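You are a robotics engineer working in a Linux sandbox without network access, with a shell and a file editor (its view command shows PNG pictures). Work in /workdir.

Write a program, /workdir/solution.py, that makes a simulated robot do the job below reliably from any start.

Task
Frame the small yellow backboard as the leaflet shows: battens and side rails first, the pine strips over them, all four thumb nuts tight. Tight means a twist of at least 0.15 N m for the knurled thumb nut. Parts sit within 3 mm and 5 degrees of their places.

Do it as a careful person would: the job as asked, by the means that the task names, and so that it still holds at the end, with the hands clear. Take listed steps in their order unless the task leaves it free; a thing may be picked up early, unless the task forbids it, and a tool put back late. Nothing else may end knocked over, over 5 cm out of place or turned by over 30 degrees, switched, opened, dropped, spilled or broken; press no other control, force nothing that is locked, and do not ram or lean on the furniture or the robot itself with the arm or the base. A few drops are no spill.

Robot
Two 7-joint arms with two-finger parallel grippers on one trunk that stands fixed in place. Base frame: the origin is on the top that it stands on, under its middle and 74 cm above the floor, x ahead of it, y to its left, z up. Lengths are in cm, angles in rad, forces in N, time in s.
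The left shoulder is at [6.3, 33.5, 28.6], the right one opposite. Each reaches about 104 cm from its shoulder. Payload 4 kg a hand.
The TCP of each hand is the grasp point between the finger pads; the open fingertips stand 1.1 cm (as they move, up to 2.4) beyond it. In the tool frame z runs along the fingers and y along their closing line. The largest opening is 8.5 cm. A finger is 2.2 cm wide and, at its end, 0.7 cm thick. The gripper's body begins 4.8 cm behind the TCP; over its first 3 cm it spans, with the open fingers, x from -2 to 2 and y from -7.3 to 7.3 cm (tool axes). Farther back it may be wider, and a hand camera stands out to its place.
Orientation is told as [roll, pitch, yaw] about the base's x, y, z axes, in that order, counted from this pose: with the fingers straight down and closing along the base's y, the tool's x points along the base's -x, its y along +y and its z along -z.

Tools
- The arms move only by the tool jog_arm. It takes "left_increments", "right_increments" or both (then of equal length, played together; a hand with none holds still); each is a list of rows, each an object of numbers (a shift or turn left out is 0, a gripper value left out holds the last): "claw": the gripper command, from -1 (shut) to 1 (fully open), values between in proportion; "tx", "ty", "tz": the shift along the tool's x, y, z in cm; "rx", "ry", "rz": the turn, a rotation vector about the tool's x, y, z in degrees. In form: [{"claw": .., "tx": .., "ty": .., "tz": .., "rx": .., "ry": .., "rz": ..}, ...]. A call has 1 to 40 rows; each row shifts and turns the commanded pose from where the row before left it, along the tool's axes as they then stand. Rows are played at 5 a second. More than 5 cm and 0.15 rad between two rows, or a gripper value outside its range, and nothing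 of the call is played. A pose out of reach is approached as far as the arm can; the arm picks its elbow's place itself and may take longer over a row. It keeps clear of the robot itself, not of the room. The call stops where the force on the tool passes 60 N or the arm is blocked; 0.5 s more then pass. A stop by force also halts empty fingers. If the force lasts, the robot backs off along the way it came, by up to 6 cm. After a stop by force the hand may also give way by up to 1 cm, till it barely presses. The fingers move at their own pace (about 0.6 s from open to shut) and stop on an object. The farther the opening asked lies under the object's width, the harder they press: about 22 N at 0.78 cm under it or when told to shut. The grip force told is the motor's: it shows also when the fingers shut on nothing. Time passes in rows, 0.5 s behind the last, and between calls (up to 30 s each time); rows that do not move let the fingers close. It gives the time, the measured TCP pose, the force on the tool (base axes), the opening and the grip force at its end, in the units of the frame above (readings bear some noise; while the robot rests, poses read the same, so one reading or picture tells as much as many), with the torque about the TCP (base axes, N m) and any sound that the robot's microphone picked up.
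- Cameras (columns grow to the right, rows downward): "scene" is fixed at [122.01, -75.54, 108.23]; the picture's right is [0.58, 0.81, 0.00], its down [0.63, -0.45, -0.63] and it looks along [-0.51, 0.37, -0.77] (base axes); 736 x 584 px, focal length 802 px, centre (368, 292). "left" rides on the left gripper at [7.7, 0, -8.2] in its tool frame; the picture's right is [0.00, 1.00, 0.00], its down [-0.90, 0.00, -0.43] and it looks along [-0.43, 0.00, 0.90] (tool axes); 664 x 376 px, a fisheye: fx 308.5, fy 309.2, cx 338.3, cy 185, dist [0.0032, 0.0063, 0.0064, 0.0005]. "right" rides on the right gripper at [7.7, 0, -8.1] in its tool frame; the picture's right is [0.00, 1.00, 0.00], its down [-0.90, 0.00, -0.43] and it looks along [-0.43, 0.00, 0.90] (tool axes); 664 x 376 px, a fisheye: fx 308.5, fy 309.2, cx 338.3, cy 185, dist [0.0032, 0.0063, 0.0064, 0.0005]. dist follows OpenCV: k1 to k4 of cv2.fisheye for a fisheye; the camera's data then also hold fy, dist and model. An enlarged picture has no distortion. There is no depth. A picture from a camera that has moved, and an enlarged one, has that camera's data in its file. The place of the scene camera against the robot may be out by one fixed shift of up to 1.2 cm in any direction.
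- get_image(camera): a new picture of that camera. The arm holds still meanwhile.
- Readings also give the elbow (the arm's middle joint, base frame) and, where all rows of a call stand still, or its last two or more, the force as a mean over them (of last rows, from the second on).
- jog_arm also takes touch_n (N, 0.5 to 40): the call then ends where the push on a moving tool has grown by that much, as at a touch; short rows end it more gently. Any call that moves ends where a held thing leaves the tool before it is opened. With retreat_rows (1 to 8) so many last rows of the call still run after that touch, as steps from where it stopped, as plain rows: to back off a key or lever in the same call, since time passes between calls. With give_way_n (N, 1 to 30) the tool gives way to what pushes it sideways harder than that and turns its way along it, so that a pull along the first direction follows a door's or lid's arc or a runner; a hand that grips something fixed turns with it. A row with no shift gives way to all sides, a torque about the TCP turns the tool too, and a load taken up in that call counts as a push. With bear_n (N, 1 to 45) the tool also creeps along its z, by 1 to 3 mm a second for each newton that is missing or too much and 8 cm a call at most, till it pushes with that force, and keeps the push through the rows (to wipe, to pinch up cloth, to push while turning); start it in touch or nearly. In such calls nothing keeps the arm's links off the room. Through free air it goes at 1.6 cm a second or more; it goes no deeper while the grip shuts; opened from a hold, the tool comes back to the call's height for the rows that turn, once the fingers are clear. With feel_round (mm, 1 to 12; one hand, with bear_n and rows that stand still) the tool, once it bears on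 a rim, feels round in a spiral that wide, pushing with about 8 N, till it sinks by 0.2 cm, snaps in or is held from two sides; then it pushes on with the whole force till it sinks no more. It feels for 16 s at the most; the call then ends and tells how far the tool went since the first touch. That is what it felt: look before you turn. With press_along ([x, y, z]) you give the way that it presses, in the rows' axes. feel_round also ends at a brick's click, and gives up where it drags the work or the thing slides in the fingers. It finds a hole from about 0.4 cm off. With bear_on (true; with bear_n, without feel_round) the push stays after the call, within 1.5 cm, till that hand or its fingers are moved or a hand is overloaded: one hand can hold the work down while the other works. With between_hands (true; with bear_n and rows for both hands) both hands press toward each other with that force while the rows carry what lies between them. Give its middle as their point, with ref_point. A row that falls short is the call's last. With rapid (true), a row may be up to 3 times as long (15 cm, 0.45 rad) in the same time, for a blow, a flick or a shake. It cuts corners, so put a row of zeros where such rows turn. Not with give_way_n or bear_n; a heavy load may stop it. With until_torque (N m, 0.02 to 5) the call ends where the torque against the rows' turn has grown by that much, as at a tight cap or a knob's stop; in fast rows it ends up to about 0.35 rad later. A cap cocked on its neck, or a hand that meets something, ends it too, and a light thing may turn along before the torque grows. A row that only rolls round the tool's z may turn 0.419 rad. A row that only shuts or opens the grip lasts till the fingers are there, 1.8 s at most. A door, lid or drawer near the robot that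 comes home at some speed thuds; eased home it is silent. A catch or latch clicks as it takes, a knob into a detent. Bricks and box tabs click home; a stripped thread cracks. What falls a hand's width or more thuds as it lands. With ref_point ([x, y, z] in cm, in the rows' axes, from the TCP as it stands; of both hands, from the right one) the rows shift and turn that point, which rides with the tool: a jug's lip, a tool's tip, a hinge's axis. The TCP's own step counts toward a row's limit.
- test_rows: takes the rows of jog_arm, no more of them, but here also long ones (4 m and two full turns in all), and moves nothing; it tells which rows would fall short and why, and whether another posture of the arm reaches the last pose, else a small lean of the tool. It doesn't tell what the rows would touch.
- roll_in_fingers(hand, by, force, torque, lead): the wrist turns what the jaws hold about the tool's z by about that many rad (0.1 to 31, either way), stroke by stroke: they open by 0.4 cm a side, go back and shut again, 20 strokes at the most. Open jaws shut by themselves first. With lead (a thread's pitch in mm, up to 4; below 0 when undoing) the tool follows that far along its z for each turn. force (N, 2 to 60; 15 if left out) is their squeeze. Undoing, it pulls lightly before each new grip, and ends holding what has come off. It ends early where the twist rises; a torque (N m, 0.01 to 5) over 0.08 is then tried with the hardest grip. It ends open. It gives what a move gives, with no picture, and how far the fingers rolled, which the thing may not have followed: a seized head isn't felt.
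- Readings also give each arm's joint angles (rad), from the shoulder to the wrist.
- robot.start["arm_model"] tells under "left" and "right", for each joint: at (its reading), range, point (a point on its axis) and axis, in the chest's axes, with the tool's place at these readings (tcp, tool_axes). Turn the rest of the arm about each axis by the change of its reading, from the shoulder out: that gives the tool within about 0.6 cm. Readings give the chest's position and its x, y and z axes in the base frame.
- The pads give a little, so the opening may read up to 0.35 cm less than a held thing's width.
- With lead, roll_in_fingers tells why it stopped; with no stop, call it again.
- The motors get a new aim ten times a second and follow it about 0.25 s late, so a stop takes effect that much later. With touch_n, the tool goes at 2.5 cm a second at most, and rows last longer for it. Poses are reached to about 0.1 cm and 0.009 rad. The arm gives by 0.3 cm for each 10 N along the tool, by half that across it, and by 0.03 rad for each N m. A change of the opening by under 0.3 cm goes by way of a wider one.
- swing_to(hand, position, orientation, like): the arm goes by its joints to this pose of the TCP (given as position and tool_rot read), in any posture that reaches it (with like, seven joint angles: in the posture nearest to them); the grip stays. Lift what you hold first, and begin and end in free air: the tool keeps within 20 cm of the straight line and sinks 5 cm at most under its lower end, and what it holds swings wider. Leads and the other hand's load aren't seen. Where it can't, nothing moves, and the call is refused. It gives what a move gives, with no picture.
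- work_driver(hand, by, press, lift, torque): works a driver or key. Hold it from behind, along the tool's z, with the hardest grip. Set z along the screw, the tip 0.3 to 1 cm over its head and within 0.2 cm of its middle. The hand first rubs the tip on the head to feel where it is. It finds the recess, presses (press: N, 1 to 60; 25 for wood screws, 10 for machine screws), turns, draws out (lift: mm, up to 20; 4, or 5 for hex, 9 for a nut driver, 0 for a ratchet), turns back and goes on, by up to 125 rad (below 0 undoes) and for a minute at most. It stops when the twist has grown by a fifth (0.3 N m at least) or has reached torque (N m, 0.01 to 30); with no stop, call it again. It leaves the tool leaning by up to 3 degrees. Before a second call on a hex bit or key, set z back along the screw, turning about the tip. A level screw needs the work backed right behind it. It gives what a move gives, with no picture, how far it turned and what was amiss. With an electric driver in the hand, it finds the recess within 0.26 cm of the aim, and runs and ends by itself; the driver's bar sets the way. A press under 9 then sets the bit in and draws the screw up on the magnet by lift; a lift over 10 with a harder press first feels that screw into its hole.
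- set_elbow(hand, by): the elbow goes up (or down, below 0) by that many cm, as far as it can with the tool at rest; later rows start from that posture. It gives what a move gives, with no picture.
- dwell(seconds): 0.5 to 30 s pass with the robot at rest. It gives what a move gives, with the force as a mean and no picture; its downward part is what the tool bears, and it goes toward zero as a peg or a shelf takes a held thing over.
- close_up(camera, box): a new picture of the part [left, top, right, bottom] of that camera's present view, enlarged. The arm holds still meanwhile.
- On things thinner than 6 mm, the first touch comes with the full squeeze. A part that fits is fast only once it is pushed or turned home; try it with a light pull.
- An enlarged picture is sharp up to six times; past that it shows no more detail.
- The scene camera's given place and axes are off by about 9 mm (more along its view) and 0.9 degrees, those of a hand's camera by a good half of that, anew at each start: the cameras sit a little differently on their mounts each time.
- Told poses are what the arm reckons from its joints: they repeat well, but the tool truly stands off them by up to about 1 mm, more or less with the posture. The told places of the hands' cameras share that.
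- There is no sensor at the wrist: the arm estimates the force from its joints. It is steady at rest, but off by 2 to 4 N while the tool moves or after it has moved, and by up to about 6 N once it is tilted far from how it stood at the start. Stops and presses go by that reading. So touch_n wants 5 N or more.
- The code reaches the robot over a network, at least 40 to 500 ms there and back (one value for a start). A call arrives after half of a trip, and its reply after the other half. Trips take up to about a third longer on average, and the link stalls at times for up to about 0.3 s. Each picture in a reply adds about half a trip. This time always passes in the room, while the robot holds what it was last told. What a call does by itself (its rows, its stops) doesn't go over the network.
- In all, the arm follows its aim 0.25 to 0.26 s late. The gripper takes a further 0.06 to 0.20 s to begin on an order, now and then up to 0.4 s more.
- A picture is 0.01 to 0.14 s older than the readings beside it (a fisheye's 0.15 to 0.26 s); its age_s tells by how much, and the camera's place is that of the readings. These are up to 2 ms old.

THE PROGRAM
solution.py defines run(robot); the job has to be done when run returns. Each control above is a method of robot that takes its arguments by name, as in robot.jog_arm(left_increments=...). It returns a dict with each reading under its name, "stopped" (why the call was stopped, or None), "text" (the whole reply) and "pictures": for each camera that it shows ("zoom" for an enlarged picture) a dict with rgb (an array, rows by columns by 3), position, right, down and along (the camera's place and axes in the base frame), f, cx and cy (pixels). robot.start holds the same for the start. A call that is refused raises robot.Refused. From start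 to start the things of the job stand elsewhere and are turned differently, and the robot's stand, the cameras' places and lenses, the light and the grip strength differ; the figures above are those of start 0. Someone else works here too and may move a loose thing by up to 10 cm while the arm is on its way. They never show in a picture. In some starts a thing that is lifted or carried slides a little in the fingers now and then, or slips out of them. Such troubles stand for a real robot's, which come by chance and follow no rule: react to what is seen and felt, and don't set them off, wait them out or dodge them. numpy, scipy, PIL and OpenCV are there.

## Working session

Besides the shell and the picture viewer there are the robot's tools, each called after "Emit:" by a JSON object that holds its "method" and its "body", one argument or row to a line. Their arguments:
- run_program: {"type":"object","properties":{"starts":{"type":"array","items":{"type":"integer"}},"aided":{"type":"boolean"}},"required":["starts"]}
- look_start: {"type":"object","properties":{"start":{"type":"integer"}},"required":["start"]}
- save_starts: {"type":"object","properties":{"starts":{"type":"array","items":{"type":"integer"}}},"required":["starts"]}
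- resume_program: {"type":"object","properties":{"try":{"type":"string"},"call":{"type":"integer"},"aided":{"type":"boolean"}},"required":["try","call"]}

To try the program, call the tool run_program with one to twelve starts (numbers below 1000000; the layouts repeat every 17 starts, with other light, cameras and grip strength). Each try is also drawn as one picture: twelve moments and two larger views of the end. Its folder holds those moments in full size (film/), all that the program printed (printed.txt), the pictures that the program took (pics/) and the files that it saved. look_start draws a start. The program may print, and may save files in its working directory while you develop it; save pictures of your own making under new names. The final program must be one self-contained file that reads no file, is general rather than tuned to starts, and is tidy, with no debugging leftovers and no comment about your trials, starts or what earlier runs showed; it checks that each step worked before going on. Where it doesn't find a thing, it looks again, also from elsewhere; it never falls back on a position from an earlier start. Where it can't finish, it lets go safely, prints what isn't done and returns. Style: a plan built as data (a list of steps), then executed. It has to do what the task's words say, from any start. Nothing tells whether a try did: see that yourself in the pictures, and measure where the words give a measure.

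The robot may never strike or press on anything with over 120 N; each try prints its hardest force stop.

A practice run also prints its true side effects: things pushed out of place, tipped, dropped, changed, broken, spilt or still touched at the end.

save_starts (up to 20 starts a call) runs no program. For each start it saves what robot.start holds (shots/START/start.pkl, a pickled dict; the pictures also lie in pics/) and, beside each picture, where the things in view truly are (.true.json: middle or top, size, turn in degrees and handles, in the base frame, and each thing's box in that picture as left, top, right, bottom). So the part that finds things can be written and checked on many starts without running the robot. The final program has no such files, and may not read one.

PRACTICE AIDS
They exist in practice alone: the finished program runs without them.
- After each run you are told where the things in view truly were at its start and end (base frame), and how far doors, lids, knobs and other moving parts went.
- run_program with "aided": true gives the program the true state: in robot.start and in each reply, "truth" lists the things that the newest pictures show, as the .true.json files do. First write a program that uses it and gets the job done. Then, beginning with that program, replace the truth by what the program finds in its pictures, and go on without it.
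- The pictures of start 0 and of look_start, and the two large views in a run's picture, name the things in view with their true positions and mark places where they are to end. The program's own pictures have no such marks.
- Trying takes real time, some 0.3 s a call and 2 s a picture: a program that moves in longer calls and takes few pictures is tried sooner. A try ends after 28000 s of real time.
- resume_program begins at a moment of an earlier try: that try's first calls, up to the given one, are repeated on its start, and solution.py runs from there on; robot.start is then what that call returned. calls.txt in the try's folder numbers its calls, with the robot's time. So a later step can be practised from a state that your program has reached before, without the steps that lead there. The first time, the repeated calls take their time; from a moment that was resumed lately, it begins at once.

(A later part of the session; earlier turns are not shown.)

```bash
cd /workdir && sed -n 1,420p solution.py
```

```text
"""Frames the yellow backboard: battens, side rails, pine strips, then the four thumb nuts.

The right hand does the work and its camera does the looking.  Every thing is found by fitting
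the edges of its shape to pictures.  Lengths are in cm, angles in degrees unless said otherwise,
and a pose is a 4 x 4 matrix in the base frame.
"""
import contextlib
import copy
import functools
import itertools
from collections import namedtuple

import cv2
import numpy as np
from scipy.spatial.transform import Rotation

cv2.setNumThreads(1)

# ---------------------------------------------------------------- the kit and the plan

Kind = namedtuple('Kind', 'size dowel_holes stud_holes')
KINDS = {
    'batten': Kind((28.0, 2.4, 1.8), 6.0, 12.8),
    'side rail': Kind((15.1, 2.4, 1.8), 4.0, None),
    'short strip': Kind((20.0, 2.4, 1.2), 4.0, 8.8),
    'long strip': Kind((23.1, 2.4, 1.2), 6.0, None),
    'nut': Kind((2.52, 2.52, 1.2), None, None),
}
BACKBOARD_SIZE = (28.0, 20.0, 0.9)
WORK_BOARD_SIZE = (80.0, 32.0, 0.9)
DOWEL_TOP, STUD_TOP = 2.9, 4.15     # over the backboard's face

# The steps in the leaflet's order.  Each names what is done to a part, and the middle and the turn
# of the part's place in the frame of the backboard's face.
Step = namedtuple('Step', 'action kind x y z turn')
CORNERS = [(x, y) for y in (8.8, -8.8) for x in (-12.8, 12.8)]
PLAN = (
    [Step('fit', 'batten', 0.0, y, 0.9, 0) for y in (8.8, -8.8)]
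    + [Step('fit', 'side rail', x, 0.0, 0.9, 90) for x in (-12.8, 12.8)]
    + [Step('fit', 'short strip', x, 0.0, 2.4, 90) for x in (-12.8, 12.8)]
    + [Step('fit', 'long strip', 0.0, y, 2.4, 0) for y in (8.8, -8.8)]
    + [Step('fit', 'nut', x, y, 3.6, 0) for x, y in CORNERS]
    + [Step('tighten', 'nut', x, y, 3.6, 0) for x, y in CORNERS]
)


# ---------------------------------------------------------------- poses

def frame(rotation=None, place=(0, 0, 0)):
    pose = np.eye(4)
    if rotation is not None:
        pose[:3, :3] = rotation
    pose[:3, 3] = place
    return pose


def shift(x=0.0, y=0.0, z=0.0):
    return frame(place=(x, y, z))


def turn(axis, degrees):
    pose = np.eye(4)
    a, b = {'x': (1, 2), 'y': (2, 0), 'z': (0, 1)}[axis]
    cos, sin = np.cos(np.radians(degrees)), np.sin(np.radians(degrees))
    pose[a, a], pose[a, b], pose[b, a], pose[b, b] = cos, -sin, sin, cos
    return pose


def invert(pose):
    return np.linalg.inv(pose)


def apply(pose, points):
    return np.asarray(points) @ pose[:3, :3].T + pose[:3, 3]


def from_twist(twist):
    """The pose of a shift and a rotation vector (rad)."""
    return frame(cv2.Rodrigues(np.array(twist[3:], float))[0], twist[:3])


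def to_twist(pose):
    return np.r_[pose[:3, 3], Rotation.from_matrix(pose[:3, :3]).as_rotvec()]


def heading(pose):
    return np.degrees(np.arctan2(pose[1, 0], pose[0, 0]))


def tilt(pose):
    """The angle between the pose's z axis and the vertical, whichever end is up."""
    return np.degrees(np.arccos(min(1.0, abs(pose[2, 2]))))


def nearest_twin(pose, other):
    """The pose, or the same turned half round its z axis, whichever is nearer to the other."""
    return pose if pose[:3, 0] @ other[:3, 0] >= 0 else pose @ turn('z', 180)


def norm(vector):
    return float(np.linalg.norm(vector))


# ---------------------------------------------------------------- shapes

SIDE, END, HOLE, ROUND = range(4)


class Shape:
    """A rigid thing: its edges, its upright rods, and the boxes that it fills.

    An edge row holds a point, its tangent, the normals of the two faces and the edge's sort.
    """

    def __init__(self):
        self.edges = np.zeros((0, 13))
        self.rods = []
        self.boxes = []
        self.core = np.zeros((1, 3))

    def add_edges(self, points, tangent, first, second, sort):
        columns = [np.broadcast_to(c, points.shape) for c in (points, tangent, first, second)]
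        self.edges = np.vstack([self.edges, np.column_stack(columns + [np.full(len(points), sort)])])

    def add_box(self, size, z=0.0):
        half, axes = np.array(size) / 2, np.eye(3)
        self.boxes.append((shift(z=z), half))
        for along, a, b in ((0, 1, 2), (1, 0, 2), (2, 0, 1)):
            count = int(np.clip(size[along] / 0.6, (7, 7, 4)[along], 40))
            spread = (np.arange(count) + 0.5) / count * 2 - 1
            for sign_a, sign_b in itertools.product((-1, 1), repeat=2):
                first, second = sign_a * axes[a], sign_b * axes[b]
                points = (spread[:, None] * axes[along] + first + second) * half + (0, 0, z)
                self.add_edges(points, axes[along], first, second, END if along else SIDE)

    def add_circle(self, centre, radius, face, sort, count=12):
        angle = np.arange(count) * 2 * np.pi / count
        out = np.c_[np.cos(angle), np.sin(angle), 0 * angle]
        face = np.array([0, 0, face])
        self.add_edges(centre + radius * out, np.cross((0, 0, 1), out), face,
                       face if sort == HOLE else out, sort)

    def add_peg(self, x, y, radius, top, tip_radius):
        self.rods.append((x, y, radius, 0.1, top - 0.2, ROUND))
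        self.add_circle(np.array([x, y, top]), tip_radius, 1, ROUND, 8)
        self.boxes.append((shift(x, y, top / 2), np.array([0.75 * radius, 0.75 * radius, top / 2])))

    def joined(self, other, pose):
        """This shape with another one fixed to it at a pose that is not tilted."""
        whole = Shape()
        moved = other.edges.copy()
        moved[:, :12] = (moved[:, :12].reshape(-1, 3) @ pose[:3, :3].T).reshape(-1, 12)
        moved[:, :3] += pose[:3, 3]
        x, y, z = pose[:3, 3]
        whole.edges = np.vstack([self.edges, moved])
        whole.rods = self.rods + [(x, y, r, z + low, z + high, ROUND) for _, _, r, low, high, _ in other.rods]
        whole.boxes = self.boxes + other.boxes_at(pose)
        return whole

    def without(self, sort):
        shape = copy.copy(self)
        shape.edges = self.edges[self.edges[:, 12] != sort]
        return shape

    def boxes_at(self, pose):
        return [(pose @ place, half) for place, half in self.boxes]

    def outline(self, eye):
        """Points, tangents and sorts of the edges that face an eye given in the shape's frame."""
        sight = eye - self.edges[:, :3]
        sight /= np.linalg.norm(sight, axis=1)[:, None]
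        facing = np.maximum((sight * self.edges[:, 6:9]).sum(1), (sight * self.edges[:, 9:12]).sum(1))
        rows = [self.edges[facing > np.where(self.edges[:, 12] == HOLE, 0.3, 0.02)][:, [0, 1, 2, 3, 4, 5, 12]]]
        for x, y, radius, low, high, sort in self.rods:
            away = eye[:2] - (x, y)
            if norm(away) > 2 * radius:
                angles = np.arctan2(away[1], away[0]) + np.array([-1, 1]) * np.arccos(radius / norm(away))
                rows.append([(x + radius * np.cos(a), y + radius * np.sin(a), z, 0, 0, 1, sort)
                             for a in angles for z in np.linspace(low, high, 3 + int(1.5 * (high - low)))])
        rows = np.vstack(rows)
        return rows[:, :3], rows[:, 3:6], rows[:, 6].astype(int)


def bar_shape(kind):
    shape = Shape()
    shape.add_box(kind.size)
    shape.core = np.linspace(-0.45, 0.45, 15)[:, None] * (kind.size[0], 0, 0)
    for x, radius in ((kind.dowel_holes, 0.46), (kind.stud_holes, 0.375)):
        for sign, face in itertools.product((-1, 1), repeat=2) if x else ():
            shape.add_circle(np.array([sign * x, 0, face * kind.size[2] / 2]), radius, face, HOLE, 16)
    return shape


def nut_shape(radius=1.265, collar=0.66, step=-0.26, hole=0.31):
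    """A knurled disc on a collar; the collar's edges show only where its wall does."""
    shape = Shape()
    for r, low, high, sort in ((radius, step, 0.6, ROUND), (collar, -0.6, step, END)):
        half = np.array([0.92 * r, 0.39 * r, (high - low) / 2])
        shape.boxes += [(shift(z=(low + high) / 2) @ turn('z', angle), half) for angle in (0, 45, 90, 135)]
        shape.rods.append((0, 0, r, low + 0.12, high - 0.12, sort))
        for z, face in ((low, -1), (high, 1)):
            shape.add_circle(np.array([0, 0, z]), r, face * (sort == ROUND), sort, int(30 * r))
    for face in (-1, 1):
        shape.add_circle(np.array([0, 0, 0.6 * face]), hole, face, HOLE, 16)
    return shape


def board_shape(size, pegs=False):
    """A board whose frame lies in the middle of its upper face."""
    shape = Shape()
    shape.add_box(size, -size[2] / 2)
    if pegs:
        for a, b in itertools.product((-1, 1), repeat=2):
            shape.add_peg(6.0 * a, 8.8 * b, 0.4, DOWEL_TOP, 0.29)
            shape.add_peg(12.8 * a, 4.0 * b, 0.4, DOWEL_TOP, 0.29)
            shape.add_peg(12.8 * a, 8.8 * b, 0.3, STUD_TOP, 0.2)
    return shape


SHAPES = {name: nut_shape() if name == 'nut' else bar_shape(kind) for name, kind in KINDS.items()}
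SEATED_NUT = nut_shape(hole=0.2)    # the stud's tip shows in its hole
BACKBOARD = board_shape(BACKBOARD_SIZE, pegs=True)
WORK_BOARD = board_shape(WORK_BOARD_SIZE)


class Thing:
    """A shape at a pose, with how well the pictures bear it out."""

    def __init__(self, kind, shape, pose, score=0.0):
        self.kind, self.shape, self.pose, self.score = kind, shape, pose, score

    @property
    def place(self):
        return self.pose[:3, 3]

    def boxes(self):
        return self.shape.boxes_at(self.pose)


class Boxes:
    """Boxes, each a pose and half sizes, packed for quick tests of many points."""

    def __init__(self, boxes):
        self.into = invert(np.reshape([pose for pose, _ in boxes], (-1, 4, 4)))[:, :3].astype(np.float32)
        self.halves = np.array([half for _, half in boxes], np.float32).reshape(-1, 3, 1)

    def local(self, points):
        """The points in each box's axes, by box, axis and point."""
        points = np.vstack([np.transpose(points), np.ones(len(points))]).astype(np.float32)
        return (self.into.reshape(-1, 4) @ points).reshape(-1, 3, points.shape[1])

    def gaps(self, points):
        """For each box, the least gap to the points, below 0 if a point lies inside."""
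        return (np.abs(self.local(points)) - self.halves).max(axis=1).min(axis=1)

    def clearance(self, points):
        return float(self.gaps(points).min(initial=np.inf))

    def hide(self, eye, points):
        """Which of the points are hidden from the eye."""
        start = self.local([eye])
        ray = self.local(points) - start + 1e-6
        near, far = (0.04 - self.halves - start) / ray, (self.halves - 0.04 - start) / ray
        enter, leave = np.minimum(near, far).max(axis=1), np.maximum(near, far).min(axis=1)
        return ((enter < leave) & (enter < 1) & (leave > 0)).any(axis=0)


def finger_reach(opening):
    """How far the fingertips stand beyond the TCP."""
    return float(np.interp(opening, (2.4, 3.3, 5.0, 7.0, 8.5), (2.4, 2.33, 2.08, 1.6, 1.08)))


def gripper_boxes(opening):
    """The fingers, the gripper's body, the wrist and the camera, in the tool frame."""
    tip, inner = finger_reach(opening), opening / 2
    boxes = []
    for side in (-1, 1):
        for low, high, thick in ((0, 1.2, 0.8), (1.2, 2.6, 1.3), (2.6, 4.2, 2.0), (4.2, 7.2, 3.4)):
            boxes.append((shift(0, side * (inner + thick / 2), tip - (low + high) / 2),
                          np.array([1.1 if low < 4 else 1.9, thick / 2, (high - low) / 2])))
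    boxes.append((shift(z=-6.3), np.array([2.0, 6.3 + opening / 8.5, 1.5])))
    boxes.append((shift(z=-20.0), np.array([4.2, 4.6, 12.2])))
    boxes.append((shift(7.9, 0, -10.6), np.array([2.2, 2.6, 2.4])))
    return boxes


# ---------------------------------------------------------------- fitting shapes to pictures

Match = namedtuple('Match', 'points seen normals targets weights sorts')
LOOSE = np.array([1.0, 1.0, 1.0, 0.3, 0.3, 0.3])
LEVEL = np.array([3.0, 3.0, 0.02, 0.002, 0.002, 0.3])
STEADY = np.array([0.05, 0.05, 0.05, 0.002, 0.002, 0.002])
MOUNT_ERROR = np.array([0.6, 0.6, 0.6, 0.015, 0.015, 0.015])
COARSE, FINE = (0.8, 0.6, 0.4, 0.25, 0.15, 0.1), (0.3, 0.2, 0.1, 0.06)


class View:
    """An enlarged picture of the hand camera.  `mount` corrects the camera's told pose."""

    def __init__(self, picture, tool, opening, mount):
        left, _, right = np.linalg.svd(np.column_stack([picture[k] for k in ('right', 'down', 'along')]))
        self.told = frame(left @ right, picture['position'])
        self.mount, self.tool = mount, tool
        self.focal, self.centre = picture['f'], np.array([picture['cx'], picture['cy']]) - 0.5
        self.rgb = np.ascontiguousarray(picture['rgb'], np.uint8)
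        self.gripper = [(tool @ pose, half + 0.12) for pose, half in gripper_boxes(opening)[:-2]]
        self.blurred = {}

    @property
    def pose(self):
        return self.told @ self.mount

    def tone(self):
        return cv2.LUT(self.rgb, np.log(np.arange(256, dtype=np.float32) + 30))

    def pixels(self, seen):
        return self.centre + self.focal * seen[:, :2] / np.maximum(seen[:, 2:], 0.1)

    def inside(self, pixels, margin):
        return ((pixels > margin) & (pixels < np.array(self.rgb.shape[1::-1]) - 1 - margin)).all(axis=1)

    def shows(self, points, margin=5):
        points = np.atleast_2d(points)
        pixels = self.pixels(apply(invert(self.pose), points))
        return self.inside(pixels, margin) & ~Boxes(self.gripper).hide(self.pose[:3, 3], points)

    def sample(self, level, pixels):
        """The tone at the pixels, blurred over about `level` pixels; heavy blurs are kept smaller."""
        stride = max(1, level // 2)
        if level not in self.blurred:
            blurred = cv2.GaussianBlur(self.tone(), (0, 0), 0.7 * level)
            self.blurred[level] = np.uint16(1e4 * blurred[::stride, ::stride])
        return np.float32(1e-4) * cv2.remap(self.blurred[level], np.float32(pixels / stride), None, cv2.INTER_LINEAR,
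                                            borderMode=cv2.BORDER_REPLICATE)

    def match(self, thing, reach, others=()):
        """Seeks an edge in the picture within reach of each visible edge point of the thing."""
        camera = self.pose
        points, tangents, sorts = thing.shape.outline(apply(invert(thing.pose), camera[:3, 3]))
        relative = invert(camera) @ thing.pose
        seen = apply(relative, points)
        pixels = self.pixels(seen)
        along = self.pixels(apply(relative, points + 0.01 * tangents)) - pixels
        length = np.linalg.norm(along, axis=1) + 1e-9
        keep = (seen[:, 2] > 2) & self.inside(pixels, 4) & (length * seen[:, 2] > 0.002 * self.focal)
        if keep.any():
            keep[keep] = ~Boxes(self.gripper + thing.boxes() + list(others)).hide(
                camera[:3, 3], apply(thing.pose, points[keep]))
        if keep.sum() < 6:
            return None
        points, seen, pixels, sorts = points[keep], seen[keep], pixels[keep], sorts[keep]
        along = along[keep] / length[keep, None]
        normals = np.c_[-along[:, 1], along[:, 0]]
        span = np.maximum(2.0, reach * self.focal / seen[:, 2])
        span[sorts == HOLE] = np.minimum(span, 0.4 * self.focal / seen[:, 2])[sorts == HOLE]
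        level = int(2 ** np.clip(np.round(np.log2(np.median(span) / 6)), 0, 4))
        steps = np.linspace(-1, 1, 25)
        grid = pixels[:, None] + (steps * span[:, None])[..., None] * normals[:, None]
        across, lengthwise = (
            np.linalg.norm(self.sample(level, grid + level * d[:, None])
                           - self.sample(level, grid - level * d[:, None]), axis=2)
            for d in (normals, along))
        contrast = across - 0.6 * lengthwise
        before, here, after = across[:, :-2], across[:, 1:-1], across[:, 2:]
        firm = np.clip(contrast[:, 1:-1], 0, None) * ((here > before) & (here >= after))
        best = (np.sqrt(firm) * np.exp(-0.7 * steps[1:-1] ** 2)).argmax(axis=1)
        before, here, after, firm = (a[np.arange(len(best)), best] for a in (before, here, after, firm))
        finer = np.clip(0.5 * (after - before) / np.maximum(2 * here - before - after, 1e-6), -0.5, 0.5)
        offsets = (steps[best + 1] + finer / 12) * span
        weights = firm ** 2 / (firm ** 2 + 0.07 ** 2)
        return Match(points, seen, normals, pixels + offsets[:, None] * normals, weights, sorts)

    def errors(self, match, pose):
        """How far (cm) each matched point lies off its edge, and how that grows as it moves."""
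        seen = apply(invert(self.pose) @ pose, match.points)
        depth = match.seen[:, 2]
        errors = ((self.pixels(seen) - match.targets) * match.normals).sum(1) * depth / self.focal
        slopes = np.c_[match.normals, -(match.normals * seen[:, :2]).sum(1) / seen[:, 2]]
        return errors, slopes, seen


def adjust(entries, reach, mount=None):
    """Least-squares steps that bring things, and the mount if given, to their matched edges.

    An entry holds a thing, its (view, match) pairs, its expected pose and its freedom about that.
    """
    for _ in range(2):
        strength = np.concatenate([freedom for *_, freedom in entries] + [MOUNT_ERROR]) ** -2.0
        drift = [to_twist(invert(prior) @ thing.pose) for thing, _, prior, _ in entries]
        drift.append(np.zeros(6) if mount is None else to_twist(mount))
        matrix, vector = np.diag(strength), strength * np.concatenate(drift)
        for i, (thing, matches, _, _) in enumerate(entries):
            columns = np.r_[6 * i:6 * i + 6, -6:0]
            for view, match in matches:
                if match is None:
                    continue
                errors, slopes, seen = view.errors(match, thing.pose)
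                own = slopes @ (invert(view.pose) @ thing.pose)[:3, :3]
                camera = -np.c_[slopes, np.cross(seen, slopes)] * (mount is not None)
                rows = np.c_[own, np.cross(match.points, own), camera]
                noise = np.maximum(0.5 * reach, 0.7 * seen[:, 2] / view.focal)
                weights = match.weights / (noise ** 2 + 2 * errors ** 2) / 2
                matrix[np.ix_(columns, columns)] += rows.T @ (weights[:, None] * rows)
                vector[columns] += rows.T @ (weights * errors)
        steps = -np.linalg.solve(matrix, vector).reshape(-1, 6)
        for (thing, *_), step in zip(entries, steps):
            thing.pose = thing.pose @ from_twist(step)
        if mount is not None:
            mount[:] = mount @ from_twist(steps[-1])


def fit(thing, views, reaches, freedom=LOOSE, others=()):
    """Moves the thing until its edges meet those in the views, and returns its score.

    `freedom` tells how far it may be expected to be from where it began, in its own axes.
    """
    prior = thing.pose
    for reach in reaches:
        adjust([(thing, [(view, view.match(thing, reach, others)) for view in views], prior, freedom)], reach)
    return rate(thing, views, others)
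```

```bash
cd /workdir && sed -n 420,900p solution.py
```

```text
    return rate(thing, views, others)


def fit_mount(things, views, mount):
    """Refines the camera's mount together with level things that several views show."""
    priors = [thing.pose for thing in things]
    for reach in (0.5, *FINE):
        adjust([(thing, [(view, view.match(thing, reach)) for view in views], prior, LEVEL)
                for thing, prior in zip(things, priors)], reach, mount)


def support(thing, views, others=()):
    """For each sort of edge: the share that the views bear out, and how many points they show."""
    found, shown = np.zeros(4), np.zeros(4)
    for view in views:
        match = view.match(thing, 0.15, others)
        if match is not None:
            errors = view.errors(match, thing.pose)[0]
            close = np.exp(-(errors / (0.05 + 1.0 * match.seen[:, 2] / view.focal)) ** 2)
            found += np.bincount(match.sorts, match.weights * close, 4)
            shown += np.bincount(match.sorts, minlength=4)
    return found / np.maximum(shown, 1), shown


def rate(thing, views, others=()):
    """Scores a thing from 0 to 1; every sort of edge has to be there, and enough of it in view."""
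    shares, shown = support(thing, views, others)
    weights = np.minimum(shown / (30, 7, 12, 20), 1)
    mean = np.exp((weights * np.log(shares + 0.02)).sum() / max(weights.sum(), 1e-9))
    thing.score = float(mean * min(1.0, weights.sum() / 1.8))
    return thing.score


# ---------------------------------------------------------------- finding things

CORNER, EXTENT, CELL = np.array([-8.0, -42.0]), (126, 48), 0.1     # the part of the table that is searched
FOUND, LIKELY, SURE = 0.5, 0.6, 0.75
FACE = WORK_BOARD_SIZE[2] + BACKBOARD_SIZE[2]


def ring(image, radius):
    """The image read at ten places round each of its pixels."""
    angles = np.arange(10) * np.pi / 5
    return (np.roll(image, (round(radius / CELL * np.cos(a)), round(radius / CELL * np.sin(a))), (0, 1))
            for a in angles)


def peaks(image, least, radius, most):
    """Value, column and row of the highest local maxima."""
    rows, columns = np.nonzero((image >= least) & (image == cv2.dilate(image, np.ones((2 * radius + 1,) * 2))))
    return sorted(zip(image[rows, columns], columns, rows), reverse=True)[:most]


class Chart:
    """A view redrawn from straight above, as if all that it shows lay at one height."""

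    def __init__(self, view, height):
        self.view, self.height, self.floor = view, height, height - 1.8
        size = (round(EXTENT[0] / CELL), round(EXTENT[1] / CELL))
        cells = np.stack(np.meshgrid(np.arange(EXTENT[0]), np.arange(EXTENT[1])), -1).reshape(-1, 2)
        shown = view.shows(np.c_[CORNER + cells + 0.5, np.full(len(cells), height)])
        self.shown = cv2.resize(shown.reshape(EXTENT[::-1]).astype(np.float32), size)
        lens = np.array([[view.focal, 0, view.centre[0]], [0, view.focal, view.centre[1]], [0, 0, 1]])
        plane = np.array([[CELL, 0, CORNER[0]], [0, CELL, CORNER[1]], [0, 0, height], [0, 0, 1]])
        self.tone = cv2.warpPerspective(view.tone(), lens @ invert(view.pose)[:3] @ plane, size,
                                        flags=cv2.INTER_LINEAR | cv2.WARP_INVERSE_MAP,
                                        borderMode=cv2.BORDER_REPLICATE)
        grey = cv2.GaussianBlur(cv2.transform(self.tone, np.full((1, 3), 1 / 3)), (0, 0), 1.2)
        self.holes = (functools.reduce(np.minimum, ring(grey, 0.8)) - grey) * self.shown

    def point(self, spot, height):
        """Where the sight line through a spot of the chart is at this height."""
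        eye = self.view.pose[:3, 3]
        ray = np.r_[spot, self.height] - eye
        return eye + ray * (height - eye[2]) / ray[2]

    def is_free(self, spot, boxes):
        return not covered(self.point(spot, self.height - 0.6)[None], self.view, boxes)

    def lines(self):
        """At half the resolution: edge strength, its two parts by doubled angle, and dark holes."""
        smooth = cv2.GaussianBlur(self.tone, (0, 0), 1.0)
        dx, dy = (cv2.Sobel(smooth, -1, *order, scale=0.25) for order in ((1, 0), (0, 1)))
        thin = cv2.Canny((1000 * dx).astype(np.int16), (1000 * dy).astype(np.int16), 15, 25, L2gradient=True)
        xx, yy, xy = (cv2.transform(product, np.ones((1, 3))) for product in (dx * dx, dy * dy, dx * dy))
        gain = 4.5 * self.shown * (thin > 0) / (xx + yy + 0.065 ** 2)
        maps = cv2.GaussianBlur(cv2.merge([gain * (xx + yy), gain * (xx - yy), gain * 2 * xy]), (0, 0), 1.8)
        holes = cv2.dilate(np.clip(self.holes / 0.25, 0, 1), np.ones((5, 5)))
        return np.dstack([maps, holes])[::2, ::2]

    def nut_spots(self):
        """Small brass-coloured patches, and dark holes in anything yellowish or bright."""
        yellow = cv2.GaussianBlur(self.tone[..., 1] - self.tone[..., 2], (0, 0), 5)
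        around = np.array(list(ring(yellow, 2.3)), np.float16)
        around.partition(-3, axis=0)
        patches = (yellow - around[-3]) * self.shown
        bright = cv2.GaussianBlur(self.tone[..., 1], (0, 0), 5) > np.log(225)
        holes = self.holes * ((yellow > 0.35) | bright)
        return [(is_hole, CORNER + CELL * np.array(spot[1:]))
                for is_hole, spots in ((True, peaks(holes, 0.2, 8, 30)), (False, peaks(patches, 0.12, 12, 10)))
                for spot in spots]


def rectangles(lines, templates, most):
    """For each (length, width, hole offsets): the best few (score, middle, heading) in the lines."""
    cell = 2 * CELL
    left, top, width, height = cv2.boundingRect((lines[..., 0] > 0.1).astype(np.uint8))
    half = np.array([width, height]) / 2 + 10
    found = [[] for _ in templates]
    for angle in np.arange(0, 180, 1.5):
        axes = turn('z', angle)[:2, :2]
        size = (2 * np.abs(axes.T) @ half).astype(int)
        back = np.c_[axes, (left + width / 2, top + height / 2) - axes @ size / 2]
        strength, cos, sin, holes = cv2.split(
            cv2.warpAffine(lines, back, tuple(size), flags=cv2.INTER_LINEAR | cv2.WARP_INVERSE_MAP))
        aligned = cv2.addWeighted(cos, 2.5 * np.cos(np.radians(2 * angle)), sin, 2.5 * np.sin(np.radians(2 * angle)), 0)
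        sides, ends = (np.clip(part - 1.5 * strength, 0, 1) for part in (-aligned, aligned))
        best = cv2.blur(sides, (70, 1)).max(axis=1)
        for hits, (length, breadth, offsets) in zip(found, templates):
            gap, reach = round(breadth / cell), round(length / 2 / cell)
            rows = np.nonzero(best[gap:] * best[:-gap] > 0.2)[0]
            if len(rows) == 0:
                continue
            first, second = (cv2.blur(sides[rows + step], (2 * reach + 1, 1)) for step in (0, gap))
            end = np.mean([ends[rows + round(share * gap)] for share in np.linspace(0.15, 0.85, 7)], axis=0)
            end = cv2.dilate(end, np.ones((1, 3)))
            terms = [np.sqrt(np.abs(first * second))] * 2 + [(np.roll(end, reach, 1) + np.roll(end, -reach, 1)) / 2]
            if offsets:
                terms.append(np.mean([np.roll(holes[rows + gap // 2], round(x / cell), 1) for x in offsets], axis=0))
            hits += [(score, CORNER + cell * (back @ (x, rows[y] + gap / 2, 1)), angle)
                     for score, x, y in peaks(np.mean(terms, axis=0), 0.4, 1, 3 * most)]
    return [distinct(hits, most) for hits in found]


def distinct(hits, most):
    kept = []
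    for hit in sorted(hits, key=lambda hit: -hit[0]):
        if len(kept) < most and all(norm(hit[1] - other[1]) > 1.0 for other in kept):
            kept.append(hit)
    return kept


def find_backboard(view, shape, face, rises=(0,)):
    """The backboard with its face at about this height, if the view shows its outline at a rise over that."""
    best = Thing('backboard', shape, np.eye(4))
    for rise in rises:
        chart = Chart(view, face + rise)
        for _, middle, angle in rectangles(chart.lines(), [(*BACKBOARD_SIZE[:2], ())], 3)[0]:
            board = Thing('backboard', shape, shift(*middle, face) @ turn('z', angle))
            if fit(board, [view], COARSE, np.array([2, 2, 1, 0.02, 0.02, 0.2])) > best.score:
                best = board
    return best if best.score > FOUND else None


def agree(sightings, mount):
    """Fits the camera's mount so that all sightings of the backboard agree, and returns the board."""
    first = sightings[0][1]
    prior = shift(*first.place[:2], FACE) @ turn('z', heading(first.pose))
    board, matches = Thing('backboard', BACKBOARD, prior), []
    for view, seen in sightings:
        seen.pose = nearest_twin(seen.pose, prior)
        matches.append((view, view.match(seen, 0.15)))
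    for reach in (4.0, 2.0, 0.5):
        adjust([(board, matches, prior, LEVEL)], reach, mount)
    return board


def find_work_board(views, others):
    """The rectangle of the work board's size that is greyest within its rim."""
    lines, warmth, shown = None, 0.0, 1e-6
    for chart in (Chart(view, WORK_BOARD_SIZE[2]) for view in views):
        own = chart.lines()
        lines = own if lines is None else np.where(own[..., :1] > lines[..., :1], own, lines)
        warmth += (chart.tone[..., 0] - chart.tone[..., 2]) * chart.shown
        shown += chart.shown
    warmth /= shown
    rim = np.linspace(-1, 1, 20)[:, None] * (0, WORK_BOARD_SIZE[1] / 2, 0)

    def contrast(pose):
        inner, outer = (
            cv2.remap(warmth, np.float32([(apply(pose, rim + (end * (WORK_BOARD_SIZE[0] / 2 + step), 0, 0))[:, :2]
                                           - CORNER) / CELL for end in (-1, 1)]), None, cv2.INTER_LINEAR)
            for step in (-0.8, 0.8))
        return np.median(outer - inner, axis=1).min()

    poses = [shift(*middle, WORK_BOARD_SIZE[2]) @ turn('z', angle) @ shift(x)
             for _, middle, angle in rectangles(lines, [(*WORK_BOARD_SIZE[:2], ())], 2)[0]
             for x in np.arange(-30, 30, 0.5)]
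    boards = [Thing('work board', WORK_BOARD, pose) for pose in sorted(poses, key=contrast)[-3:]]
    boards = [board for board in boards if fit(board, views, COARSE, LEVEL, others) > 0.6 * FOUND]
    return max(boards, key=lambda board: board.score, default=None)


Guess = namedtuple('Guess', 'score kind chart middle heading roll')


def outline_guesses(chart, kinds):
    """Bars that lie flat or on their sides, wherever the chart has such a rectangle."""
    templates, cases = [], []
    for name in kinds:
        kind = KINDS[name]
        length, width, height = kind.size
        offsets = [sign * x for x in (kind.dowel_holes, kind.stud_holes) if x for sign in (-1, 1)]
        templates += [(length, width, offsets), (length, height, ())]
        cases += [(name, 0), (name, 90)]
    return [Guess(score - roll / 600, name, chart, middle, angle, roll)
            for (name, roll), hits in zip(cases, rectangles(chart.lines(), templates, 6))
            for score, middle, angle in hits]


def hole_guesses(chart, kinds, taken):
    """Bars wherever two dark spots outside the taken boxes lie as far apart as their dowel holes."""
    spots = [(value, CORNER + CELL * np.array(spot)) for value, *spot in peaks(chart.holes, 0.1, 8, 50)]
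    spots = [(value, spot) for value, spot in spots if chart.is_free(spot, taken)]
    return [Guess(0.3 + min(first, second), name, chart, (a + b) / 2, np.degrees(np.arctan2(*(b - a)[::-1])), 0)
            for (first, a), (second, b) in itertools.combinations(spots, 2) for name in kinds
            if abs(norm(b - a) / (2 * KINDS[name].dowel_holes) - 1.01) < 0.07]


def guessed_bar(guess, roll, aside=0.0):
    """The bar, rolled so far, whose upper face has its middle where the guess has it."""
    _, width, height = KINDS[guess.kind].size
    stance = turn('z', guess.heading) @ shift(y=aside) @ turn('x', roll)
    face = stance[:3, 1] * width / 2 if roll == 90 else stance[:3, 2] * height / 2
    middle = guess.chart.point(guess.middle, guess.chart.floor + 2 * face[2]) - face
    return Thing(guess.kind, SHAPES[guess.kind], frame(place=middle) @ stance)


def best_bar(guess, thorough, views, others):
    stances = [(guess.roll, 0)]
    if thorough:
        stances = [(roll, 0) for roll in (0, -25, 25, -60, 60)] + [(90, y) for y in (-1.4, -0.7, 0, 0.7, 1.4)]
    tries = [guessed_bar(guess, roll, aside) for roll, aside in stances]
    for bar in tries:
        fit(bar, [guess.chart.view], COARSE[:5], LOOSE, others)
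    bar = max(tries, key=lambda bar: bar.score)
    if bar.score > 0.6 * FOUND:
        fit(bar, views, COARSE[2:], LOOSE, others)
    return bar


def best_nut(chart, spot, is_hole, views, others):
    """The nut that fits best at a spot of a chart: flat either way up, leaning, or on its rim."""
    stances = [(0, 0), (180, 0)] + [(lean, angle) for lean in (45, 90) for angle in range(0, 360, 45)]
    freedom, tries = np.array([0.7, 0.7, 0.7, 0.3, 0.3, 0.01]), []
    for lean, angle in stances:
        stance = turn('z', angle) @ turn('x', lean)
        face = 0.6 * is_hole * stance[:3, 2] * np.sign(stance[:3, 2] @ (chart.view.pose[:3, 3] - (*spot, 0)))
        nut = Thing('nut', SHAPES['nut'], frame(place=chart.point(spot, chart.floor + 0.8 + face[2]) - face) @ stance)
        fit(nut, [chart.view], COARSE[2:5], freedom, others)
        tries.append(nut)
        if lean == 180 and max(nut.score for nut in tries) > SURE + 0.05:
            break
    tries = sorted(tries, key=lambda nut: -nut.score)[:4]
    for nut in tries:
        fit(nut, views, COARSE[1:], freedom, others)
    return max(tries, key=lambda nut: nut.score)


def covered(points, view, boxes):
    """Whether the view shows most of the points in or behind the boxes, or, if low, in front of them."""
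    eye = view.pose[:3, 3]
    ends = np.where(points[:, 2:] > 3.3, points[:, 2:] - 0.2, 0)
    return Boxes(boxes).hide(eye, eye + (points - eye) * (eye[2] - ends) / (eye[2] - points[:, 2:])).mean() > 0.45


def find_parts(views, wanted, known, backboard, heights):
    """Finds the wanted kinds of parts, each as often as it is listed, apart from the known ones.

    Their tops are sought at about the given heights.  Doubtful finds are taken last.
    """
    taken = [box for part in known for box in part.boxes()] + backboard.boxes()[1:]
    wanted, candidates, found = list(wanted), [], []

    def is_new(part, view):
        return part.kind in wanted and not covered(apply(part.pose, part.shape.core), view, taken)

    def is_plain(part):
        core = apply(part.pose, part.shape.core)
        return -0.2 < part.place[2] < 9 and np.any([view.shows(core) for view in views], axis=0).mean() > 0.6

    def consider(part, view, least):
        if part.score > least and is_new(part, view) and is_plain(part):
            wanted.remove(part.kind)
            found.append(part)
            taken.extend(part.boxes())
        elif (part, view) not in candidates:
            candidates.append((part, view))

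    def reconsider(least):
        for part, view in sorted(candidates, key=lambda pair: -pair[0].score):
            if part not in found:
                consider(part, view, least)

    def kinds():
        return sorted(set(wanted) - {'nut'})

    def seek_bars(charts):
        guesses = [guess for chart in charts if kinds() for guess in outline_guesses(chart, kinds())]
        for thorough in (False, True):
            if thorough:
                guesses += [guess for chart in charts if kinds() for guess in hole_guesses(chart, kinds(), taken)]
            tried = 0
            for guess in sorted(guesses, key=lambda guess: -guess.score):
                if tried < 30 and is_new(guessed_bar(guess, guess.roll), guess.chart.view):
                    bar = best_bar(guess, thorough, views, taken)
                    tried += bar.score < SURE
                    consider(bar, guess.chart.view, SURE if thorough or tilt(bar.pose) < 30 else 1)

    def seek_nuts(charts):
        spots = [(is_hole, spot, chart) for chart in charts if 'nut' in wanted for is_hole, spot in chart.nut_spots()]
        for is_hole, spot, chart in sorted(spots, key=lambda entry: entry[0]):
            if 'nut' in wanted and chart.is_free(spot, taken):
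                consider(best_nut(chart, spot, is_hole, views, taken), chart.view, SURE)

    for height in heights:
        charts = [Chart(view, height) for view in views if wanted]
        for seek in (seek_bars, seek_nuts):
            seek(charts)
            reconsider(LIKELY)
        charts.clear()
    reconsider(FOUND)
    return found

# ---------------------------------------------------------------- the right arm

DOWN = turn('y', 180)
SHOULDER, HAND_LENGTH = np.array([6.0, -33.0, 28.6]), 31.0
NEAREST, FARTHEST = 25.0, 72.8      # from the shoulder to the wrist
CAMERA = np.array([7.7, 0.0, -8.2])
WIDE_OPEN, TIP = 8.5, finger_reach(0)
WIDE, TALL, CLOSE = (188, 0, 488, 260), (200, 0, 476, 340), (268, 130, 408, 310)    # parts of the picture


class Setback(Exception):
    """An attempt has failed, and another may follow."""


FAILURES = (Setback, ValueError, cv2.error)     # a fit that breaks down fails the attempt too


def tool_pose(place, yaw, lean=0.0, roll=0.0):
    return frame(place=place) @ turn('z', yaw) @ turn('y', lean) @ turn('x', roll) @ DOWN


def posture(poses):
    """For tool poses: the wrist's range and bearing from the shoulder, the tool's height, its yaw
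    from that bearing (0 to 360, as the last joint turns), its lean and roll, and the arm's span."""
    poses = np.reshape(poses, (-1, 4, 4))
    wrist = poses[:, :3, 3] - HAND_LENGTH * poses[:, :3, 2] - SHOULDER
    bearing = np.degrees(np.arctan2(wrist[:, 1], wrist[:, 0]))
    axes = poses @ DOWN
    yaw, lean, roll = np.degrees([np.arctan2(axes[:, 1, 0], axes[:, 0, 0]), np.arcsin(np.clip(-axes[:, 2, 0], -1, 1)),
                                  np.arctan2(axes[:, 2, 1], axes[:, 2, 2])])
    return np.c_[np.hypot(wrist[:, 0], wrist[:, 1]), bearing, poses[:, 2, 3], (yaw - bearing) % 360, lean, roll,
                 np.linalg.norm(wrist, axis=1)]


def in_reach(poses, margin=0.0):
    """Whether the arm gets to the poses with its wrist on its own side and its last joint free."""
    radius, bearing, _, yaw, lean, roll, span = posture(poses).T
    aside = SHOULDER[1] + radius * np.sin(np.radians(bearing))
    return ((span > NEAREST + margin) & (span < FARTHEST - margin) & (aside < 2) & (abs(bearing - 10) < 85)
            & (abs(yaw - 180) < 150) & (lean > -35) & (lean < 73) & (abs(roll) < 52))


def drawn_in(pose):
    """The pose, shifted level toward the shoulder if it lies beyond reach."""
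    radius, bearing, *_, span = posture(pose)[0]
    excess = max(0.0, span - FARTHEST) * span / radius
    return frame(place=-excess * turn('z', bearing)[:3, 0]) @ pose


def between(start, end, shares):
    """Poses on the way from one to another; the wrist goes straight but keeps off the shoulder."""
    radii, bearings, heights, yaws, leans, rolls, _ = posture([start, end]).T
    wrists = radii * np.exp(1j * np.radians(bearings))
    poses = []
    for share in shares:
        wrist, height, yaw, lean, roll = (first + share * (last - first)
                                          for first, last in (wrists, heights, yaws + bearings, leans, rolls))
        wrist *= max(1.0, min(*radii, 32.0) / abs(wrist))
        pose = tool_pose((0, 0, height), yaw, lean, roll)
        pose[:2, 3] = SHOULDER[:2] + (wrist.real, wrist.imag) + HAND_LENGTH * pose[:2, 2]
        poses.append(pose)
    return poses


def stages(start, end):
    """Poses from one to another, close enough together to tell whether the way is clear."""
    count = 5 + norm(end[:3, 3] - start[:3, 3]) / 1.5 + abs(np.diff(posture([start, end])[:, 3])[0]) / 6
    return between(start, end, np.linspace(0, 1, int(count)))


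def twists_through(poses):
    return np.array([to_twist(invert(a) @ b) for a, b in zip(poses, poses[1:])])


def rows_through(poses):
    """One row for each step from a pose to the next."""
    return [dict(zip(('tx', 'ty', 'tz', 'rx', 'ry', 'rz'), np.r_[twist[:3], np.degrees(twist[3:])].tolist()))
            for twist in twists_through(poses)]


def rows_between(start, end, step, swing=0.14):
    """Rows that ease in and out, none of them longer than `step` or turning more than `swing` rad."""
    count = 1
    while True:
        speeds = np.minimum(3, np.minimum(np.arange(count), np.arange(count)[::-1]) + 1)
        poses = between(start, end, np.r_[0, np.cumsum(speeds)] / speeds.sum())
        excess = (np.linalg.norm(twists_through(poses).reshape(-1, 2, 3), axis=2) / (step, swing)).max()
        if excess <= 1:
            return rows_through(poses)
        count = max(count + 1, int(count * excess * 0.9))


def claw(opening):
    return float(np.clip(2 * opening / WIDE_OPEN - 1, -1, 1))


class Hand:
    """The right hand: its readings, its moves and its camera."""

    def __init__(self, robot):
        self.robot, self.readings = robot, dict(robot.start)
        self.mount = np.eye(4)
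        self.holding = False

    def pose_of(self, side):
        rotation = Rotation.from_euler('xyz', self.readings[side + '_tool_rot']).as_matrix()
        return frame(rotation, self.readings[side + '_position']) @ DOWN

    @property
    def pose(self):
        return self.pose_of('right')

    @property
    def opening(self):
        return self.readings['right_opening']

    @property
    def joints(self):
        return self.readings['right_joint angles']

    @property
    def wrist_is_over(self):
        """Whether the wrist has gone over to its other side, where the last joint has little room."""
        return abs(self.joints[4]) > 2.0 and self.joints[5] < 0

    def ask(self, control, **arguments):
        try:
            return getattr(self.robot, control)(**arguments)
        except self.robot.Refused as refusal:
            raise Setback(f'{control} was refused: {refusal}') from refusal

    def call(self, control, **arguments):
        """Runs a control; returns whether it ended at the touch or twist that was asked for."""
        reply = self.ask(control, **arguments)
        self.readings.update(reply)
        stopped = reply.get('stopped') or ''
        if 'left the tool' in stopped:
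            if self.holding:
                self.holding = False
                raise Setback('the part slipped out of the fingers')
            return self.call(control, **arguments) if control != 'jog_arm' else False
        if stopped and 'asked' not in stopped and 'feel_round' not in arguments:
            raise Setback(stopped)
        return bool(stopped)

    def jog(self, rows, **options):
        return any(self.call('jog_arm', right_increments=rows[i:i + 40], **options) for i in range(0, len(rows), 40))

    def move(self, *poses, step=None, opening=None, **options):
        """Goes through the poses; returns whether a touch ended the move."""
        step = step or (2.5 if self.holding else 4.5)
        route = [self.pose, *poses]
        rows = [row for start, end in zip(route, route[1:]) for row in rows_between(start, end, step)]
        if opening is not None:
            rows[0]['claw'] = claw(opening)
        return self.jog(rows, **options)
```

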